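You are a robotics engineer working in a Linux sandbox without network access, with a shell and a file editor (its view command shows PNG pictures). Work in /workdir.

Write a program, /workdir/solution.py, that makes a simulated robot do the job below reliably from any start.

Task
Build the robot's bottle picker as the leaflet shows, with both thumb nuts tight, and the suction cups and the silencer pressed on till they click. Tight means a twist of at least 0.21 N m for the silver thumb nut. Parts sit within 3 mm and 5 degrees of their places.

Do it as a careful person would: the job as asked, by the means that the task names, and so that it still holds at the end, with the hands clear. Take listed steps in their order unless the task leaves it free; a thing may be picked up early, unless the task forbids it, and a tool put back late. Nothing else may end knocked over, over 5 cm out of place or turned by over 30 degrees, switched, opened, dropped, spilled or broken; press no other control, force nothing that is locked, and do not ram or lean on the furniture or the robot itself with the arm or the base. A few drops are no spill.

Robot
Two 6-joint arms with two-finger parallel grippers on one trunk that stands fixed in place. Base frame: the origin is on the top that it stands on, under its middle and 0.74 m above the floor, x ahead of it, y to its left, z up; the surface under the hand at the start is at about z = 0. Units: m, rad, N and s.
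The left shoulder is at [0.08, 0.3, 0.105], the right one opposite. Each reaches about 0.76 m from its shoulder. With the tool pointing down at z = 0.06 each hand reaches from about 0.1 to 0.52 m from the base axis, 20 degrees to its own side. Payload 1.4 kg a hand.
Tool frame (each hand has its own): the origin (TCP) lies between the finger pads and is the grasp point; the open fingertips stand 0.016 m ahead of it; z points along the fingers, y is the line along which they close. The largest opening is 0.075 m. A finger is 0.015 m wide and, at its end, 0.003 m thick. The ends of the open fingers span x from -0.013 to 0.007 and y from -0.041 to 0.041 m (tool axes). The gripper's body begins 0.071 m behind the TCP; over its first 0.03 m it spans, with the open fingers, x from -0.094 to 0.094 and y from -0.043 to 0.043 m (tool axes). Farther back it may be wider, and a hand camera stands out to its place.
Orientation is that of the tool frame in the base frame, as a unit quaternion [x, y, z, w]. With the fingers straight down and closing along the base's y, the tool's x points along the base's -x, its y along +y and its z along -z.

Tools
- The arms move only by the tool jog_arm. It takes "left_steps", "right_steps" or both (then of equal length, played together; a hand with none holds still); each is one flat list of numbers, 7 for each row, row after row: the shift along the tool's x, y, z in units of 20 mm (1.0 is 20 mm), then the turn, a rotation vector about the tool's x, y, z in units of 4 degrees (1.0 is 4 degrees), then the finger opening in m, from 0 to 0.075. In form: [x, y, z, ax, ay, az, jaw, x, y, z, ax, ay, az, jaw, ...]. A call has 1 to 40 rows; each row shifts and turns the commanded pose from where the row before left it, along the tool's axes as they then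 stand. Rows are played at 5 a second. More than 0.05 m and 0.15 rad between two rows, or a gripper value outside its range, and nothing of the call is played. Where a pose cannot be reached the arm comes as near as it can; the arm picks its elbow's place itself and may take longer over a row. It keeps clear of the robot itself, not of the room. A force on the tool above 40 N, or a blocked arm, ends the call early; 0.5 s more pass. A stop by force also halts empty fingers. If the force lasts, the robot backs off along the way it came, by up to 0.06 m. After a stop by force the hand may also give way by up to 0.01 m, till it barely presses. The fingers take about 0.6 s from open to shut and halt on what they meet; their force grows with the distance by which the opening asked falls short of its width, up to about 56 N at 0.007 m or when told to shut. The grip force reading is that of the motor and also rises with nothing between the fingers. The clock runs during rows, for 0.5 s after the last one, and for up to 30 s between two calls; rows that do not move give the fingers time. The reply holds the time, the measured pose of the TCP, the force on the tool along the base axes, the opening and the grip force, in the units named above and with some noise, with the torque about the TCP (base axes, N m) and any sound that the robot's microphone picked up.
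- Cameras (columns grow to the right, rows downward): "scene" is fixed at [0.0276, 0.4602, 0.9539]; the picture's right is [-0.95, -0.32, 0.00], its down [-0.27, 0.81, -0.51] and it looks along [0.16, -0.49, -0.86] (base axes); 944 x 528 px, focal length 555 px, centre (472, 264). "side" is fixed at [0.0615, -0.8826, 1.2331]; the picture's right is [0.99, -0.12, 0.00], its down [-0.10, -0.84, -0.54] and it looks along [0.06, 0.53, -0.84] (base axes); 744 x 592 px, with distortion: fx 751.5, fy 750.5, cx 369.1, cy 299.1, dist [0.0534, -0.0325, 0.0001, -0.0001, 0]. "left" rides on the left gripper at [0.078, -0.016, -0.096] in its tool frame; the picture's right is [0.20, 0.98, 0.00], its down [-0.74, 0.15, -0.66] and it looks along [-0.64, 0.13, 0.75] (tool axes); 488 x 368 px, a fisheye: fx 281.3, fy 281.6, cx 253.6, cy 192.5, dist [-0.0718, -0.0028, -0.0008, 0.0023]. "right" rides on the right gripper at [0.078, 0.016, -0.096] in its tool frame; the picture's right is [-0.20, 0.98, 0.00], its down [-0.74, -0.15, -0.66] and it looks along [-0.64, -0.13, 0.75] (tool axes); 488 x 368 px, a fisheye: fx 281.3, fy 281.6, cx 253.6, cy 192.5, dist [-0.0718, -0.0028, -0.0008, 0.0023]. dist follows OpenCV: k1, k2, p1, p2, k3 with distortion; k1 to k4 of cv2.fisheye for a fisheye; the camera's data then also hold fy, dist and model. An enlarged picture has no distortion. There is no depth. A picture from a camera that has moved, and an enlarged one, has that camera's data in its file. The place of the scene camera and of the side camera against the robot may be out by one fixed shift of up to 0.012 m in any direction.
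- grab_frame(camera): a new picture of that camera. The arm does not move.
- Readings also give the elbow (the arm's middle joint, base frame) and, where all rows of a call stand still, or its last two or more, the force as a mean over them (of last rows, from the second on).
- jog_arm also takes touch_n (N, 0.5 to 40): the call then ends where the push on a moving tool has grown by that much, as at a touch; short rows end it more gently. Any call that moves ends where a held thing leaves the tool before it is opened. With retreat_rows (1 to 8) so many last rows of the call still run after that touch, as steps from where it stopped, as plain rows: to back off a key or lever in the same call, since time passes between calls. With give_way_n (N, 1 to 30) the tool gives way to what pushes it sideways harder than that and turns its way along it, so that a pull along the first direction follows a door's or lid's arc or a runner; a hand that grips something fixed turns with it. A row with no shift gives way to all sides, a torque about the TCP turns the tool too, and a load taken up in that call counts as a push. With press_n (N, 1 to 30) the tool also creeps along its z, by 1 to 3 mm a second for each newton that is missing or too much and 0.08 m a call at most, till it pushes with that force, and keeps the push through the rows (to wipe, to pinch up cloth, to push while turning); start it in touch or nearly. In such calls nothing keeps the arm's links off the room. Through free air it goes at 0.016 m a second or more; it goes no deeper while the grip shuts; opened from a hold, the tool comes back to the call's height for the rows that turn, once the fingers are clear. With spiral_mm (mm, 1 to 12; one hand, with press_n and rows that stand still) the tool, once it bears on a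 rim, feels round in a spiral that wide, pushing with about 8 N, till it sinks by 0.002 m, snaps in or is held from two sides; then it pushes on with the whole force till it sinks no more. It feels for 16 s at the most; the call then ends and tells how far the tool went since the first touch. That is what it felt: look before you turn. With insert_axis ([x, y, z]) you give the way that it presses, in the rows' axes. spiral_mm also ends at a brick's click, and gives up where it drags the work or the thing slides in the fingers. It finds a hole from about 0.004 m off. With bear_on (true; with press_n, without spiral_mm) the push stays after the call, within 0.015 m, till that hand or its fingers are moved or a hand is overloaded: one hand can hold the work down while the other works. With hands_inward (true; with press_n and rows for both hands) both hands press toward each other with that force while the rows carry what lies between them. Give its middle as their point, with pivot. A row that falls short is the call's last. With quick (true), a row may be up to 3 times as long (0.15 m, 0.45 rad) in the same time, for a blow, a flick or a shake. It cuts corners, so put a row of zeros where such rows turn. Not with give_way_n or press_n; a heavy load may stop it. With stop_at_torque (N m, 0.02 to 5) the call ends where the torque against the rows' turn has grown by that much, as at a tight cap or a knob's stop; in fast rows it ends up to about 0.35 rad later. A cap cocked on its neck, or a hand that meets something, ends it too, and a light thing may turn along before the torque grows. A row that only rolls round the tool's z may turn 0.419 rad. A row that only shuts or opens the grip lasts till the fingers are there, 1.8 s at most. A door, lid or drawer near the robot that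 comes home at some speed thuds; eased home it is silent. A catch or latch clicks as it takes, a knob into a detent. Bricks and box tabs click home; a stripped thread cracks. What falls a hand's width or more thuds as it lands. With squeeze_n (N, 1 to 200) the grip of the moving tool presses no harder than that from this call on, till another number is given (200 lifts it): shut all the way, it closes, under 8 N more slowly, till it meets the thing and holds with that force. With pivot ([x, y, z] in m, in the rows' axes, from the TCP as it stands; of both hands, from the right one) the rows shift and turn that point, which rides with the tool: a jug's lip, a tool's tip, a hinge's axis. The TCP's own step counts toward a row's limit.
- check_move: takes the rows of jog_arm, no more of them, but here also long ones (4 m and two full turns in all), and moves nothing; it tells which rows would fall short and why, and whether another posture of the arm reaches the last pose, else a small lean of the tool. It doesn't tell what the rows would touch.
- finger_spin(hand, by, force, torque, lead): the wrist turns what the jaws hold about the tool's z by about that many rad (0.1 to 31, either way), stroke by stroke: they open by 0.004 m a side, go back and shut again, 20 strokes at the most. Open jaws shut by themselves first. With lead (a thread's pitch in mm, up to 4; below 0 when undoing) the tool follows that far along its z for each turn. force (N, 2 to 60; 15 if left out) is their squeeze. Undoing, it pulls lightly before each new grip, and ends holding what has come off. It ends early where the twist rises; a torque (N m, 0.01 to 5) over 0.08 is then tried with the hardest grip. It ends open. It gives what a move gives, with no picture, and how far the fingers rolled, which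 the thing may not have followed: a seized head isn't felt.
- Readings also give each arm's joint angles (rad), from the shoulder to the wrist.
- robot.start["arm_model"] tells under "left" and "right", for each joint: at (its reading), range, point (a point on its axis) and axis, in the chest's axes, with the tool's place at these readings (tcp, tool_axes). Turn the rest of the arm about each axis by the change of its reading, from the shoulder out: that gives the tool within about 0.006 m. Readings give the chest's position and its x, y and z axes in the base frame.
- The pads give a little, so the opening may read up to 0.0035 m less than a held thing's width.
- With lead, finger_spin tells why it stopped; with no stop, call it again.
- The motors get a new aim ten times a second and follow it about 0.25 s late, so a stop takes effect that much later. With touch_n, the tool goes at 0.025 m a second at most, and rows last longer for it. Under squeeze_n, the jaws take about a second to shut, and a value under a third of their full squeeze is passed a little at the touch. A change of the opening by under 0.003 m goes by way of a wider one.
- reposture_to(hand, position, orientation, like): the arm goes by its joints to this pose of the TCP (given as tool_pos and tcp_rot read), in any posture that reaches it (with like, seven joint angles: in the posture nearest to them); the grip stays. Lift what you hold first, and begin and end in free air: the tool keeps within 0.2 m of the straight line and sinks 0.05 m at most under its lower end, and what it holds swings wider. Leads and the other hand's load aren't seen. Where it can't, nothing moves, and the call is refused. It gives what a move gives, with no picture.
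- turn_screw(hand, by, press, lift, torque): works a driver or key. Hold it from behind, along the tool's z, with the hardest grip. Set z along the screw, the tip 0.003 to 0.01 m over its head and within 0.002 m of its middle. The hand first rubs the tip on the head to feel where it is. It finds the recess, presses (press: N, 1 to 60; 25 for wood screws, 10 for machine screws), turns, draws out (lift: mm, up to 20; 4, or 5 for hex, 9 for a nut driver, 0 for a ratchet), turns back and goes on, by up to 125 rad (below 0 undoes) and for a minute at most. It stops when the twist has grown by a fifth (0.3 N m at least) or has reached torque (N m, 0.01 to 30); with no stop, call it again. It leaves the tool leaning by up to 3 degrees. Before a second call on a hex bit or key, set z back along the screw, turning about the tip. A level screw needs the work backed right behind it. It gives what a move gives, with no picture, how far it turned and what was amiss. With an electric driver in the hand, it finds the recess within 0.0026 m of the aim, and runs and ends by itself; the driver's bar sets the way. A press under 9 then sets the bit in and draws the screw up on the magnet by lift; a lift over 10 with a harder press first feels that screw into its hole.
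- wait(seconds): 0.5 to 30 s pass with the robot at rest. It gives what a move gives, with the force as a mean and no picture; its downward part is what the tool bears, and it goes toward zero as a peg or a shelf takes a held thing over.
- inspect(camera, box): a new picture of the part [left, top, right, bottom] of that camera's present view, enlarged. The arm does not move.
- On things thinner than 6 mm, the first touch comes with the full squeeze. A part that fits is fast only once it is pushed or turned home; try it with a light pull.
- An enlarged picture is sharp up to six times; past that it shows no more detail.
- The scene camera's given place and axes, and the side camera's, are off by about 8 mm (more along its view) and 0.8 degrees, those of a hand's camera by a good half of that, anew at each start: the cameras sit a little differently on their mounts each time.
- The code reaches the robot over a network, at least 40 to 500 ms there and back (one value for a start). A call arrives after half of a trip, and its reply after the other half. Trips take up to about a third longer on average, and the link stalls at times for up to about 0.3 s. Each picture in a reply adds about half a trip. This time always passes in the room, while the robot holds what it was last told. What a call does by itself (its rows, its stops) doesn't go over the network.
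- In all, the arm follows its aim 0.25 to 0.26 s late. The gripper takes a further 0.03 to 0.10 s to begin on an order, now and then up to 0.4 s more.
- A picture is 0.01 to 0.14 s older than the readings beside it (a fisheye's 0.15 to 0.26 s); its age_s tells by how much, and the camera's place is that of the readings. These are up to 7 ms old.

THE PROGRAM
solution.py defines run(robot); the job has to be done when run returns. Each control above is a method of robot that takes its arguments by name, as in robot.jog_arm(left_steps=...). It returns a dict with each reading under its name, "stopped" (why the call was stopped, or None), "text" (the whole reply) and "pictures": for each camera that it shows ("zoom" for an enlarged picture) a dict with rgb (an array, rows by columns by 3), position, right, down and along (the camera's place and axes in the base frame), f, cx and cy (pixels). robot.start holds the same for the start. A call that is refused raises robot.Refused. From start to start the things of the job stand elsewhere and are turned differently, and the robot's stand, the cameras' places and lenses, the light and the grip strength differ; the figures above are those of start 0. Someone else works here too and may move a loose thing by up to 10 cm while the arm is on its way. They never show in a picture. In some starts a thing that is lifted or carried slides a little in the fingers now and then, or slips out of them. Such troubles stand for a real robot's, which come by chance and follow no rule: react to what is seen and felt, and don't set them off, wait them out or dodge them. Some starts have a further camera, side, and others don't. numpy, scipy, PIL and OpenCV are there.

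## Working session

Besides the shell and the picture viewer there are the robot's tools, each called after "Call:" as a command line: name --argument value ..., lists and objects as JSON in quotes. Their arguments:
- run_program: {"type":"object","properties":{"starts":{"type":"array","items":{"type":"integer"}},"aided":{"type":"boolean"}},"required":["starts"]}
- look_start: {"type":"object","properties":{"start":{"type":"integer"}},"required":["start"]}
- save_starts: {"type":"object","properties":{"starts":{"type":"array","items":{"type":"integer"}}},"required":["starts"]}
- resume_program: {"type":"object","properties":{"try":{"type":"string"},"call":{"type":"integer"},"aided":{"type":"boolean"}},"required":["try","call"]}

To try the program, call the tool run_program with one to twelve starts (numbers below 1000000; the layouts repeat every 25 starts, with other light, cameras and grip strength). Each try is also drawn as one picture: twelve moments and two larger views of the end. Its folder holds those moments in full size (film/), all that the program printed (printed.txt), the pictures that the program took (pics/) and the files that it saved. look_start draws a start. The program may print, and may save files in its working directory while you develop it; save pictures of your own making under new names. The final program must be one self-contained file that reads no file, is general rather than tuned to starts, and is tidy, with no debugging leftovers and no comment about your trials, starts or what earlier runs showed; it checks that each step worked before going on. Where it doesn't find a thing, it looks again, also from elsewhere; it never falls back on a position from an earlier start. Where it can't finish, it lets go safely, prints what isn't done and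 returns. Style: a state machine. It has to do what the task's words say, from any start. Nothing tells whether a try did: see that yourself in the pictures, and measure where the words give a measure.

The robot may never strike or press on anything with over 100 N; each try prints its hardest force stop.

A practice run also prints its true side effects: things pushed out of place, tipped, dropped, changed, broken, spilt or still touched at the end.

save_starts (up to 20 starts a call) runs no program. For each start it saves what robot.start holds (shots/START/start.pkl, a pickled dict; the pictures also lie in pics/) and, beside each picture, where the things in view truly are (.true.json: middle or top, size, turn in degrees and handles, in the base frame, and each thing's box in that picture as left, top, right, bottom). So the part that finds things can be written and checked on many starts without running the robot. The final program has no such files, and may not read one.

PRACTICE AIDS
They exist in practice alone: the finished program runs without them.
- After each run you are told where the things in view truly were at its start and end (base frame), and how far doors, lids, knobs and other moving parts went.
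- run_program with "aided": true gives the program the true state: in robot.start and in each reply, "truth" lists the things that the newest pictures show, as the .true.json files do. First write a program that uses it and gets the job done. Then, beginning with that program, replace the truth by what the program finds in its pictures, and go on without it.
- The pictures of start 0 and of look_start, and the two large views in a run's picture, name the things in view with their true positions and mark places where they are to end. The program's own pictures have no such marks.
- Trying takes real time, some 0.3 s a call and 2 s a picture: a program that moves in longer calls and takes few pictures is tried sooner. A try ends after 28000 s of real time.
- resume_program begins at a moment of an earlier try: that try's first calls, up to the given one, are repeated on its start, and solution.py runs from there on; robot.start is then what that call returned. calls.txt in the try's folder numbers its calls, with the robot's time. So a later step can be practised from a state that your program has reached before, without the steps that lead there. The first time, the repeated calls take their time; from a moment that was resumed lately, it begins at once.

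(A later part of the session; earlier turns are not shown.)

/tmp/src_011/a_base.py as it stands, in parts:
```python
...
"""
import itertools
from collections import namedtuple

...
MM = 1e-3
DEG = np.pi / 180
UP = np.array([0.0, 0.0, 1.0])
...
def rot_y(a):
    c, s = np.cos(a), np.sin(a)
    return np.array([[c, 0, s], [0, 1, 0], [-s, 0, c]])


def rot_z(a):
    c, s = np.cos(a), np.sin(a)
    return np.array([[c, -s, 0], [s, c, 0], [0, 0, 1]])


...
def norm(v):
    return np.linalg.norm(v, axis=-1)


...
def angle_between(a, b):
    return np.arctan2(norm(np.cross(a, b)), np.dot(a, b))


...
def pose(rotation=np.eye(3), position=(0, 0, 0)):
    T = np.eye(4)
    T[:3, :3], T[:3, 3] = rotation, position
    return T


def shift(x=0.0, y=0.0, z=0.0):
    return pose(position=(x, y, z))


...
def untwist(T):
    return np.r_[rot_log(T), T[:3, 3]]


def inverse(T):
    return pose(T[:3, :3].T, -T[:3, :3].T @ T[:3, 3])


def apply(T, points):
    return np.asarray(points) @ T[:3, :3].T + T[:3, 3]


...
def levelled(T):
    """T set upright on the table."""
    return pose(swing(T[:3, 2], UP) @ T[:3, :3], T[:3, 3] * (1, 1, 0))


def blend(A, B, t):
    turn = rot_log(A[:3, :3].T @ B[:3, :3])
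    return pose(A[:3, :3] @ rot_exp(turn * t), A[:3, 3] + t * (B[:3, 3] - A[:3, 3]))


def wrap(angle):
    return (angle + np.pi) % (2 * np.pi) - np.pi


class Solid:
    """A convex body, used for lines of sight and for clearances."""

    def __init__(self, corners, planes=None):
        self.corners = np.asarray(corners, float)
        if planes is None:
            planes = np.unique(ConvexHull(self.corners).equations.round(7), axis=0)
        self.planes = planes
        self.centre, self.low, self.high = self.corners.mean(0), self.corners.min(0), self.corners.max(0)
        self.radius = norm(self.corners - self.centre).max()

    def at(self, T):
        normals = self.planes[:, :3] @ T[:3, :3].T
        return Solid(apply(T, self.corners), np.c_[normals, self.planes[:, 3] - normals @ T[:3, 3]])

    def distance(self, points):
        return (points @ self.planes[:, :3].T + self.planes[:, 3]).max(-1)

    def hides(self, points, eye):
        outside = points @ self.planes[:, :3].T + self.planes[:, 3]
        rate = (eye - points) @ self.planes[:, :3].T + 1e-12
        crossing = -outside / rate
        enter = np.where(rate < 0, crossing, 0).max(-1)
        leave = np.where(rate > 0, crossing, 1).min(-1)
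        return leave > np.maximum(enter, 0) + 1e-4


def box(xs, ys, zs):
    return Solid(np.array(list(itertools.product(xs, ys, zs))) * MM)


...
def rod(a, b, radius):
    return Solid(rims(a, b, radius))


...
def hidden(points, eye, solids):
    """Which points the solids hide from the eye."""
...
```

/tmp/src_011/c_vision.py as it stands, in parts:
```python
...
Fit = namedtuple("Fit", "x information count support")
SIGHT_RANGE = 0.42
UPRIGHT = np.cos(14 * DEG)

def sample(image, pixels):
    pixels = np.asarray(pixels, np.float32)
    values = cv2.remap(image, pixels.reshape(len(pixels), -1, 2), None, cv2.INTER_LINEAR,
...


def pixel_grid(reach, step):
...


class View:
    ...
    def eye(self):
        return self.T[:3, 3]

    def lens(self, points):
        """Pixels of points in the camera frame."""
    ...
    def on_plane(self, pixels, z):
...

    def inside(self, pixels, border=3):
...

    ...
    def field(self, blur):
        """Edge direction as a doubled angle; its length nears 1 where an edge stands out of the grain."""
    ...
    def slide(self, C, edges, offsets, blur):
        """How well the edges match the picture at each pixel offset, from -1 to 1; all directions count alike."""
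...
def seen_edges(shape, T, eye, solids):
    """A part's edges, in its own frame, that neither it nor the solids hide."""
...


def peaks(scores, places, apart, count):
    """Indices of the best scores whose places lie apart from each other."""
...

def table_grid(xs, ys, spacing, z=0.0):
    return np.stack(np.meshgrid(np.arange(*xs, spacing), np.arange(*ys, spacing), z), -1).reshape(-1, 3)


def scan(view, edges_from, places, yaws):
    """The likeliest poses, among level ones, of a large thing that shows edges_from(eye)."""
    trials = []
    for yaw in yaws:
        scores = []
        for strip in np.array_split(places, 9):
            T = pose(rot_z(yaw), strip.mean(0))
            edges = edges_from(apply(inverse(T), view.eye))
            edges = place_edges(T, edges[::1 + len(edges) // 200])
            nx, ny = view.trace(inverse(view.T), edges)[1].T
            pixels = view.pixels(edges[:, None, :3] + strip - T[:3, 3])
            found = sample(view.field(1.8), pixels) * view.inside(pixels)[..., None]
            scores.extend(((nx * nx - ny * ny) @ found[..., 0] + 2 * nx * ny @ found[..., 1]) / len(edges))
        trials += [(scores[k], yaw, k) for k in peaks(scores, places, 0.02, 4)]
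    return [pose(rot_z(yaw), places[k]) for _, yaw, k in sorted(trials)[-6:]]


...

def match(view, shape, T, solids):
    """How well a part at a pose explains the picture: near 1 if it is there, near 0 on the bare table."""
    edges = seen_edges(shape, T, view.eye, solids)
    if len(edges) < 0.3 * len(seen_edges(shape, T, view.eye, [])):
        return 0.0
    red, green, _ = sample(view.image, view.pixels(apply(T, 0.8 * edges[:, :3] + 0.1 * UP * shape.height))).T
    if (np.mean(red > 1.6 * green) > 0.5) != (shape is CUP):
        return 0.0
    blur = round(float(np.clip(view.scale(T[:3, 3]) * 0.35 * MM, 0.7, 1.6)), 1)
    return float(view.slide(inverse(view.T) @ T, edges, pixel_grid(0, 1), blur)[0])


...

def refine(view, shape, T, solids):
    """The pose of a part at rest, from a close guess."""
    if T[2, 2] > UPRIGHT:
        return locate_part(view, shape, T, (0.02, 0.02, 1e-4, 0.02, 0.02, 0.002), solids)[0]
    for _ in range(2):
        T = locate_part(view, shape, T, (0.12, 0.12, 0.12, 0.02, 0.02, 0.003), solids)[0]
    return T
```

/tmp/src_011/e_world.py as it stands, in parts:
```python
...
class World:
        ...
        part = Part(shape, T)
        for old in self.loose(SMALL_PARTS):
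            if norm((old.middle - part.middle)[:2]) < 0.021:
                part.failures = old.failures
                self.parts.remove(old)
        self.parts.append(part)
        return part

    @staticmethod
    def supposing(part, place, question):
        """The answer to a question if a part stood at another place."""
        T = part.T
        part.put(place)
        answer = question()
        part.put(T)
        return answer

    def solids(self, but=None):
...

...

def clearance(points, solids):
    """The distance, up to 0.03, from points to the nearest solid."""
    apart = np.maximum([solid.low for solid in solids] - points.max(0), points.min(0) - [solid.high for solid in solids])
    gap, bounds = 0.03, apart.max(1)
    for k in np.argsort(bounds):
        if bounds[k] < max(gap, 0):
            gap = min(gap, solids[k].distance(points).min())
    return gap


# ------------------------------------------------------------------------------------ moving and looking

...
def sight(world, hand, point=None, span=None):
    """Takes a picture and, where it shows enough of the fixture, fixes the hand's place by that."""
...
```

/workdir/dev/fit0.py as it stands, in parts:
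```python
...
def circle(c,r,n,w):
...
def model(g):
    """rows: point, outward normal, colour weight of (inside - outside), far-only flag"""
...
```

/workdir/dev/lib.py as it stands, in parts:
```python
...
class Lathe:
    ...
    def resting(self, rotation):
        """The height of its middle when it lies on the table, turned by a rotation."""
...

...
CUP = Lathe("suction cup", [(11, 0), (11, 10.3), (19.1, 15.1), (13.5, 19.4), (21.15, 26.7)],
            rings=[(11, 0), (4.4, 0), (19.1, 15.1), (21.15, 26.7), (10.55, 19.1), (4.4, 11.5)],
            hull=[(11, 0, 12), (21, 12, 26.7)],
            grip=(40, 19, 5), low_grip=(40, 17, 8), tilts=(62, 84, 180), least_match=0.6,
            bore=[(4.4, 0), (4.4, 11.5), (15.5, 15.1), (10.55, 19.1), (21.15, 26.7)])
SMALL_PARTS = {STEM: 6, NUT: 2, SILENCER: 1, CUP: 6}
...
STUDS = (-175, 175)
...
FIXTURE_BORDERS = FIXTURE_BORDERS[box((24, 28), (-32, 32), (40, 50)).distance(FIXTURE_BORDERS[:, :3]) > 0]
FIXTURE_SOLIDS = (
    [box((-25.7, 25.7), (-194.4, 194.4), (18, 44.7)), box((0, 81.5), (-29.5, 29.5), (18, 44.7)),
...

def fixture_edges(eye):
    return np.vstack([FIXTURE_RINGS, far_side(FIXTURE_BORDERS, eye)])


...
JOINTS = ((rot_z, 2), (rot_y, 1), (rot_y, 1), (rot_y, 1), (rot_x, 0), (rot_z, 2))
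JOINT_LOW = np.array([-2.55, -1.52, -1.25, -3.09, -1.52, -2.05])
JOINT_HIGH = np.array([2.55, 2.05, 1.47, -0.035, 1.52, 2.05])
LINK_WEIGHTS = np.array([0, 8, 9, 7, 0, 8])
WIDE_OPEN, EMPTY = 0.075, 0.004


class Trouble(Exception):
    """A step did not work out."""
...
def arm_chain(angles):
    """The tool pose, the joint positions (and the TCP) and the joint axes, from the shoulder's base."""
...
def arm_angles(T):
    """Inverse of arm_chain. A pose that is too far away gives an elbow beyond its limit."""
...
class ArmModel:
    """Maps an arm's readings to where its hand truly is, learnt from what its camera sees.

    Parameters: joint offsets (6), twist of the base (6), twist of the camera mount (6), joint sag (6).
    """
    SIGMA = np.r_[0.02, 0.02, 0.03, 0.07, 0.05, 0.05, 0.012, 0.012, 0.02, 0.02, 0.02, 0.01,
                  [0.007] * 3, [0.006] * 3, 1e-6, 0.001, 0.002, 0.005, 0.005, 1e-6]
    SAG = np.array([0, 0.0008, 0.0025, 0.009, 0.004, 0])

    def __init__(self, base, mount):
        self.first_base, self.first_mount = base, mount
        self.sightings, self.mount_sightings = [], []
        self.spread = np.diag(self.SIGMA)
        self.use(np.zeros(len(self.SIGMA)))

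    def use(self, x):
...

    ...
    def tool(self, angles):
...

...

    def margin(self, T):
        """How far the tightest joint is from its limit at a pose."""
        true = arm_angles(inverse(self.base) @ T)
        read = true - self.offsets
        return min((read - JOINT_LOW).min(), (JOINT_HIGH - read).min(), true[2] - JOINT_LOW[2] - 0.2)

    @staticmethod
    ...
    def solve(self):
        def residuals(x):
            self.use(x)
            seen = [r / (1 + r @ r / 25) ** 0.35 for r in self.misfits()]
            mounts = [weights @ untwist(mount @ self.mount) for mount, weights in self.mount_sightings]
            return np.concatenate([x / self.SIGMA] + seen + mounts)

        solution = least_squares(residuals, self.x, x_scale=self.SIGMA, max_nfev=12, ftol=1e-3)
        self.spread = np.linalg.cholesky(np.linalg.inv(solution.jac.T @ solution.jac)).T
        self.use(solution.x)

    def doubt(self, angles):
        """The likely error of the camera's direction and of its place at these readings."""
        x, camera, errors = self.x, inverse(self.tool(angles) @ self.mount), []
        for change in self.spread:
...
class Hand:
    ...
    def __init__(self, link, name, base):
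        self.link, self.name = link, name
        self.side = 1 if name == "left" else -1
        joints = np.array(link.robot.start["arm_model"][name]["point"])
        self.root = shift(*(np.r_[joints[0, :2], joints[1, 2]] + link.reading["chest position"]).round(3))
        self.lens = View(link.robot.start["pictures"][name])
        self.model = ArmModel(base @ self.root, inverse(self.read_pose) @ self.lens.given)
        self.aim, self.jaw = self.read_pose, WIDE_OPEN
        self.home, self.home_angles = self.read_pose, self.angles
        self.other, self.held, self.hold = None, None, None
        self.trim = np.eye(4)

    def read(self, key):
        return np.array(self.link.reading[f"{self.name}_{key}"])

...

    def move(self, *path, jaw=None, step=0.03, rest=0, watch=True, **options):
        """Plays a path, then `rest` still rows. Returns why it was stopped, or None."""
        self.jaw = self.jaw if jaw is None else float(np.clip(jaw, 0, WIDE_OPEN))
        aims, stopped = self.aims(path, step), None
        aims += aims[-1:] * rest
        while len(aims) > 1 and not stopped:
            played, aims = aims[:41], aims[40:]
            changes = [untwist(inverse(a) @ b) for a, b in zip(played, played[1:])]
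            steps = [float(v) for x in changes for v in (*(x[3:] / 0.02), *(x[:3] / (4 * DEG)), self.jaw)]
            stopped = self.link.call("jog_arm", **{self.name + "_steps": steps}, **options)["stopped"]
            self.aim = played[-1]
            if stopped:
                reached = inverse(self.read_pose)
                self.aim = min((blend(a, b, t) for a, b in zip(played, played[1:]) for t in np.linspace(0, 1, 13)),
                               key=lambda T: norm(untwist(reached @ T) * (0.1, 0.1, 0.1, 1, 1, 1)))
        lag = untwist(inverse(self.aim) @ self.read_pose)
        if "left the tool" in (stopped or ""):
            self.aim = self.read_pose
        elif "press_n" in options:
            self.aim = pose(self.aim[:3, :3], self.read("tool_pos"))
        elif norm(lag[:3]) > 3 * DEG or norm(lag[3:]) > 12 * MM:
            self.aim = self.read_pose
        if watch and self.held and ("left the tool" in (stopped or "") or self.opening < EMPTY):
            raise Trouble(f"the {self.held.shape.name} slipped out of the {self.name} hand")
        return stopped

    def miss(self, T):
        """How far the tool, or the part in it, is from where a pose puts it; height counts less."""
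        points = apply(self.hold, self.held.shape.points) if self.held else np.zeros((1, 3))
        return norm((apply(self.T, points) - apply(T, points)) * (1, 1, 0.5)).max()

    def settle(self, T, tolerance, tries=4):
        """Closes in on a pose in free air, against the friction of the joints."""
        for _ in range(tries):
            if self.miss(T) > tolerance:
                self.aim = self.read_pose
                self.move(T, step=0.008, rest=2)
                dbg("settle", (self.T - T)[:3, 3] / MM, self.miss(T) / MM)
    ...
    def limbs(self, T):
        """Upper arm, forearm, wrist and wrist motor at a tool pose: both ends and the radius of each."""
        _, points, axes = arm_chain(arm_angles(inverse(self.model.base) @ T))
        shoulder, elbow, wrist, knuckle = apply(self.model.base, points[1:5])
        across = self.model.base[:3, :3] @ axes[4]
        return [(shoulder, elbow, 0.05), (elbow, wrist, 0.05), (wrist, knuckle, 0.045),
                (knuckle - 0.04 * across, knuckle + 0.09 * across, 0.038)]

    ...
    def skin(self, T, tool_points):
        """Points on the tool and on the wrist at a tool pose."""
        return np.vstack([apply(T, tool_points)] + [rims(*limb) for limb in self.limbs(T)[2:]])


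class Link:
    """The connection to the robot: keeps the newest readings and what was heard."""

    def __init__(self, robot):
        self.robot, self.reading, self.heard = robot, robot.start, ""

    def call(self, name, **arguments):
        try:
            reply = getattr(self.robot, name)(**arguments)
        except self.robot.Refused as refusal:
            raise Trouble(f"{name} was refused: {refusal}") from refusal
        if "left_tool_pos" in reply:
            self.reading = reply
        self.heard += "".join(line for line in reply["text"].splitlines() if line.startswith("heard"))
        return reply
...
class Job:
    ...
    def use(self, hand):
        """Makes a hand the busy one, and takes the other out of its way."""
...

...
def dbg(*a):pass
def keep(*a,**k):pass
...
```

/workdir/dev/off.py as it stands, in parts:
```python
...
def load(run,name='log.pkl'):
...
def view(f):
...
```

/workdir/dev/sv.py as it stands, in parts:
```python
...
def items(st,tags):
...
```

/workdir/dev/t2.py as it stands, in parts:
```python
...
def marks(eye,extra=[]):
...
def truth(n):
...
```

```bash
cd /workdir && python3 - <<'E'
import re
def sub(f,a,b):
    s=open(f).read();assert s.count(a)==1,(f,a[:50],s.count(a));open(f,'w').write(s.replace(a,b))
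def between(f,a,b,new):
    s=open(f).read();i=s.index(a);j=s.index(b,i) if b else len(s);open(f,'w').write(s[:i]+new+s[j:])
open('dev/ed.py','w').write('''def sub(f,a,b):
    f='/workdir/src/'+f+'.py';s=open(f).read();assert s.count(a)==1,(f,a[:50],s.count(a));open(f,'w').write(s.replace(a,b))
def between(f,a,b,new):
    f='/workdir/src/'+f+'.py';s=open(f).read();assert s.count(a)==1,(f,a,s.count(a));i=s.index(a);j=s.index(b,i+1) if b else len(s);open(f,'w').write(s[:i]+new+s[j:])
''')
exec(open('dev/ed.py').read())
between('b_shapes','FIXTURE_SOLIDS = (','\n\ndef fixture_edges','''FIXTURE_DECKS = [box((-25.7, 25.7), (-194.4, 194.4), (18, 44.7)), box((0, 81.5), (-29.5, 29.5), (18, 44.7)),
                 box((-54.5, 54.5), (-74.4, 74.4), (0, 7.2)), box((-54.7, 34.7), (250.3, 389.7), (0, 17.7)),
                 box((-132.7, -97.3), (312.3, 347.7), (0, 14.7))]
FIXTURE_SOLIDS = (
    FIXTURE_DECKS
    + [rod(UP * 7 * MM, UP * 18 * MM, 41 * MM), box((-22, 2), (230, 410), (0, 4)), box((-127, -103), (292, 368), (0, 4))]
    + [box((-135, -75), (y - 6, y + 6), (0, 11.7)) for y in (-149, 149)]
    + [rod((0, y * MM, 45 * MM), (0, y * MM, top * MM), r * MM) for y in STUDS for r, top in ((9.5, 49), (4, 66))])
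TABLE = box((-400, 395), (-700, 700), (-20, 0))
''')
sub('a_base','''    def hides(self, points, eye):''','''    def top(self, spacing, inset=0.0):
        """A grid of points on the top of its bounding box."""
        return level_grid(*zip(self.low[:2] + inset, self.high[:2] - inset), spacing, self.high[2])

    def hides(self, points, eye):''')
between('a_base','def wrap(angle)','class Solid','''def level_grid(xs, ys, spacing, z=0.0):
    return np.stack(np.meshgrid(np.arange(*xs, spacing), np.arange(*ys, spacing), z), -1).reshape(-1, 3)


''')
between('c_vision','def table_grid','def scan','')
s=open('src/c_vision.py').read().replace('table_grid','level_grid');open('src/c_vision.py','w').write(s)
sub('c_vision','SIGHT_RANGE = 0.42\n','Find = namedtuple("Find", "evidence match shape T")\nSIGHT_RANGE = 0.42\nSPOT_HEIGHT = 0.014\n')
between('c_vision','def match(view','def refine','''def match(view, shape, T, solids, visible=0.3):
    """How well a part at a pose explains the picture: near 1 if it is there, near 0 on the bare table.

    At least the share `visible` of its edges has to be in sight.
    """
    edges = seen_edges(shape, T, view.eye, solids)
    if view.inside(view.pixels(apply(T, edges[:, :3]))).sum() < visible * min(len(seen_edges(shape, T, view.eye, [])), 200):
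        return 0.0
    red, green, _ = sample(view.image, view.pixels(apply(T, 0.8 * edges[:, :3] + 0.1 * UP * shape.height))).T
    if (np.mean(red > 1.6 * green) > 0.35) != (shape is CUP):
        return 0.0
    blur = round(float(np.clip(view.scale(T[:3, 3]) * 0.35 * MM, 0.7, 1.6)), 1)
    return float(view.slide(inverse(view.T) @ T, edges, pixel_grid(0, 1), blur)[0])


def spot(view, solids, decks, marks, least):
    """Points over the decks where something stands out that is no solid and no landmark, the plainest first."""
    columns, rows = (np.arange(1.5, size, 4) for size in view.size)
    pixels = np.stack(np.meshgrid(columns, rows), -1).reshape(-1, 2)
    strong, spots = (norm(view.field(1.0)) > 0.85).astype(np.uint8), []
    for pixel in view.pixels(marks[:, :3]):
        cv2.circle(strong, pixel.round().astype(int).tolist(), 3, 0, -1)
    for deck in decks:
        ground, places = view.on_plane(pixels, deck.high[2] + MM), deck.top(0.008) + SPOT_HEIGHT * UP
        places = places[view.inside(view.pixels(places), 8) & (norm(places - view.eye) < SIGHT_RANGE)]
        if not len(places):
            continue
        bare = view.inside(pixels) & (deck.distance(ground - 3 * MM * UP) < 0)
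        bare[bare] = ~hidden(ground[bare], view.eye, solids)
        bare = cv2.resize(bare.reshape(len(rows), -1).astype(np.uint8), view.rgb.shape[1::-1])
        edge = cv2.erode(bare, np.ones((11, 11), np.uint8)) * strong
        sums = cv2.integral(np.dstack([edge, view.field(1.0) * edge[..., None]])).astype(np.float32)
        centres, half = view.pixels(places) + 0.5, 0.018 * view.focal[0] / norm(places - view.eye)[:, None]
        around = sum(a * b * sample(sums, centres + half * (a, b)) for a in (-1, 1) for b in (-1, 1))
        around /= (2 * half) ** 1.5
        curved = around[:, 0] - norm(around[:, 1:])
        spots += [(curved[k], np.average(places, 0, around[:, 0] ** 2 * (norm(places - places[k]) < 0.03)))
                  for k in peaks(curved, places, 0.04, 20) if curved[k] > least]
    return [point for _, point in sorted(spots, key=lambda spot: -spot[0])]


def identify(view, point, solids, floor, reach):
    """Which small part most likely stands or lies near a point, on or about a floor, and how."""
    pixel, camera, scale = view.pixels(point), inverse(view.T), view.scale(point)
    blur = max(1, round(scale * 0.7 * MM))
    offsets, best = pixel_grid(reach * scale, 1.2 * blur), Find(0.0, 0.0, None, None)

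    def better(shape, guess, handicap=0.0):
        T = refine(view, shape, guess, solids)
        score, middle = match(view, shape, T, solids, 0.55), apply(T, UP * shape.height / 2)
        evidence = (score - handicap - 0.25) * len(seen_edges(shape, T, view.eye, solids)) ** 0.5
        possible = middle[2] > shape.resting(T) - 5 * MM and all(solid.distance(middle) > 0 for solid in solids)
        return Find(evidence, score, shape, T) if possible and evidence > best.evidence else best

    for standing in (True, False):
        for shape in SMALL_PARTS:
            trials, foot = [], shift(z=-shape.height / 2)
            for tilt in [0] if standing else shape.tilts:
                for yaw in np.arange(0, 360 if 0 < tilt < 3 else 1, 6 if shape.height > 0.04 else 15) * DEG:
                    rotation = rot_z(yaw) @ rot_y(tilt)
                    height = floor + shape.resting(rotation)
                    T = pose(rotation, view.on_plane(pixel, height)) @ foot
                    scores = view.slide(camera @ T, seen_edges(shape, T, view.eye, [])[::2], offsets, blur)
                    trials += [(scores[k], pose(rotation, view.on_plane(pixel + offsets[k], height)) @ foot)
                               for k in peaks(scores, offsets, 4 * blur, 3 if standing else 1)]
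            for _, T in sorted(trials, key=lambda trial: -trial[0])[:5]:
                best = better(shape, T, 0.0 if standing else 0.05)
        if best.match > 0.65:
            break
    if best.shape and (floor > 4 * MM or clearance(apply(best.T, best.shape.points), solids) < 4 * MM):
        T, ray = best.T, view.eye - apply(best.T, UP * best.shape.height / 2)
        for rise in (-0.013, -0.006, 0.006, 0.012, 0.018):
            best = better(best.shape, shift(*ray * rise / ray[2]) @ T, 0.04 if T[2, 2] > UPRIGHT else 0.09)
    dbg("identify", point / MM, best.shape and (best.shape.name, round(best.match, 2), apply(best.T, UP * best.shape.height / 2) / MM, int(angle_between(best.T[:3, 2], UP) / DEG)))
    keep("part", T=view.T, P=best.T, shape=best.shape and best.shape.name, score=best.match, kind="identify", point=point, floor=floor, reach=reach)
    return best


''')
# clearance moves to the geometry section
s=open('src/e_world.py').read();i=s.index('def clearance');j=s.index('# ----',i)
open('src/e_world.py','w').write(s[:i]+s[j:])
open('src/a_base.py','a').write('''

def clearance(points, solids):
    """The distance, up to 0.03, from points to the nearest solid."""
    gap, bounds = 0.03, np.maximum([solid.low for solid in solids] - points.max(0),
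                                   points.min(0) - [solid.high for solid in solids]).max(1)
    for k in np.argsort(bounds):
        if bounds[k] < max(gap, 0):
            gap = min(gap, solids[k].distance(points).min())
    return gap
''')
# ---- hand
sub('d_hand','WIDE_OPEN, EMPTY = 0.075, 0.004\n','WIDE_OPEN, EMPTY = 0.075, 0.004\nGUARDED_FOOT = box((-40, 40), (-105, 105), (-105, -40))\n')
sub('d_hand','''    Parameters: joint offsets (6), twist of the base (6), twist of the camera mount (6), joint sag (6).
''','''    Parameters: joint offsets (6), twist of the base (6), twist of the camera mount (6), joint sag (6).
    At its home angles the TCP is where it is read, which gives the place of the arm's real `foot`.
''')
sub('d_hand','''    def __init__(self, base, mount):
        self.first_base, self.first_mount = base, mount
''','''    def __init__(self, base, mount, home):
        self.first_base, self.first_mount, self.home, self.foot = base, mount, home, base
''')
between('d_hand','    def margin(self, T):','    @staticmethod','''    def margin(self, T):
        """How far the tightest joint is from its limit at a pose, both as read and in truth."""
        angles = np.array([arm_angles(inverse(self.base) @ T) - self.offsets, arm_angles(inverse(self.foot) @ T)])
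        return min((angles - JOINT_LOW).min(), (JOINT_HIGH - angles).min())

''')
sub('d_hand','-1.52, -1.25, -3.09','-1.52, -1.05, -3.09')
sub('d_hand','''        self.use(solution.x)
''','''        self.use(solution.x)
        level = levelled(self.base)[:3, :3]
        x, y, _ = self.tool(self.home)[:3, 3] - level @ arm_chain(self.home)[0][:3, 3]
        self.foot = pose(level, (x, y, self.first_base[2, 3]))
''')
between('d_hand','        self.model = ArmModel(','    def read(self','''        self.model = ArmModel(base @ self.root, inverse(self.read_pose) @ self.lens.given, self.angles)
        self.aim, self.jaw, self.trim = self.read_pose, WIDE_OPEN, np.eye(4)
        self.other, self.held, self.hold = None, None, None
        self.failed_poses = []

''')
between('d_hand','    def move(self, *path','    def miss(self','''    def move(self, *path, jaw=None, step=0.03, rest=0, watch=True, **options):
        """Plays a path, then `rest` still rows. Returns why it was stopped, or an empty string."""
        self.jaw = self.jaw if jaw is None else float(np.clip(jaw, 0, WIDE_OPEN))
        aims, stopped = self.aims(path, step), ""
        aims += aims[-1:] * rest
        while len(aims) > 1 and not stopped:
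            stopped, aims = self.play(aims[:41], options), aims[40:]
        if watch and self.held and ("left the tool" in stopped or self.opening < EMPTY):
            raise Trouble(f"the {self.held.shape.name} slipped out of the {self.name} hand")
        return stopped

    def play(self, aims, options):
        """Sends one call's rows, and keeps track of the pose that the robot is told to hold after it."""
        changes = [untwist(inverse(a) @ b) for a, b in zip(aims, aims[1:])]
        steps = [float(v) for x in changes for v in (*(x[3:] / 0.02), *(x[:3] / (4 * DEG)), self.jaw)]
        reply = self.link.call("jog_arm", **{self.name + "_steps": steps}, **options)
        stopped, reached, self.aim = reply["stopped"] or "", self.read_pose, aims[-1]
        if "measured one" in stopped:
            self.aim = reached
        elif "press_n" in options:
            self.aim = pose(self.aim[:3, :3], reached[:3, 3])
        elif "row's line" in stopped:
            self.aim = min((blend(a, b, t) for a, b in zip(aims, aims[1:]) for t in np.linspace(0, 1, 13)),
                           key=lambda T: norm(untwist(inverse(reached) @ T) * (0.1, 0.1, 0.1, 1, 1, 1)))
        elif stopped or "out of reach" in reply["text"]:
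            self.halt()
            return stopped or "out of reach"
        return stopped

    def halt(self):
        """Makes the pose that the hand has got to the one that it is told to hold."""
        self.aim = self.read_pose
        with contextlib.suppress(Trouble):
            self.link.call("reposture_to", hand=self.name, position=self.read("tool_pos").tolist(),
                           orientation=self.read("tcp_rot").tolist(), like=self.read("joint angles").tolist())

''')
sub('a_base','import itertools\n','import contextlib\nimport itertools\n')
sub('d_hand','''        _, points, axes = arm_chain(arm_angles(inverse(self.model.base) @ T))
        shoulder, elbow, wrist, knuckle = apply(self.model.base, points[1:5])
        across = self.model.base[:3, :3] @ axes[4]
''','''        _, points, axes = arm_chain(arm_angles(inverse(self.model.foot) @ T))
        shoulder, elbow, wrist, knuckle = apply(self.model.foot, points[1:5])
        across = self.model.foot[:3, :3] @ axes[4]
''')
sub('d_hand','''for limb in self.limbs(T)[2:]])
''','''for limb in self.limbs(T)[2:]])

    def elbow_room(self, T, tool_points):
        """How far the tool stays from this arm's own foot and upper arm, which the robot guards."""
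        local = inverse(self.model.foot) @ T
        if norm(local[:2, 3]) > 0.27:
            return 0.03
        points, (shoulder, elbow) = apply(local, tool_points), arm_chain(arm_angles(local))[1][1:3]
        along = np.clip((points - shoulder) @ (elbow - shoulder) / norm(elbow - shoulder) ** 2, 0, 1)
        from_arm = norm(points - shoulder - along[:, None] * (elbow - shoulder)).min() - 0.043
        return min(from_arm, GUARDED_FOOT.distance(points).min())

    def misgiving(self, T):
        """A cost for poses like those at which something has gone wrong."""
        changes = [untwist(inverse(T) @ failed) for failed in self.failed_poses if norm((T - failed)[:3, 3]) < 0.025]
        return sum(3.0 if norm(change[:3]) < 0.2 else 0.6 for change in changes)
''')
E
```

```text
(no output)
```

```bash
cd /workdir && python3 - <<'E'
import sys;sys.path.insert(0,'dev')
from off import *
import collections,re
C=collections.Counter()
for r in sorted(os.listdir('runs')):
    if os.path.exists(f'runs/{r}/log.pkl'):
        for n,name,kw,d,*_ in load(r):
            if name=='jog_arm' and (d.get('stopped') or 'press_n' in kw): C[re.sub(r'[0-9.]+','N',str(d['stopped'])+' || '+str([l for l in d['text'].split('\n') if not l.startswith(('t:','left_','right_','chest','left j','right j','heard'))]))]+=1
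for k,v in C.items():print(v,k[:420])
E
```

```text
17 stopped in row N (left hand): the force on the tool changed by as much as was asked; the commanded pose now lies on the row's line, as far along as the tool got || ["stopped in row N (left hand): the force on the tool changed by as much as was asked; the commanded pose now lies on the row's line, as far along as the tool got"]
19 stopped in row N (right hand): the force on the tool changed by as much as was asked; the commanded pose now lies on the row's line, as far along as the tool got || ["stopped in row N (right hand): the force on the tool changed by as much as was asked; the commanded pose now lies on the row's line, as far along as the tool got"]
1 None || ['the right tool went since the first touch: [N, -N, N]']
2 stopped in row N (left hand): the held thing left the tool; the commanded pose is now the measured one || ['stopped in row N (left hand): the held thing left the tool; the commanded pose is now the measured one']
8 stopped in row N (right hand): the torque grew by the amount asked; the commanded pose is now the measured one || ['stopped in row N (right hand): the torque grew by the amount asked; the commanded pose is now the measured one']
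2 stopped in row N (left hand): the torque grew by the amount asked; the commanded pose is now the measured one || ['stopped in row N (left hand): the torque grew by the amount asked; the commanded pose is now the measured one']
```

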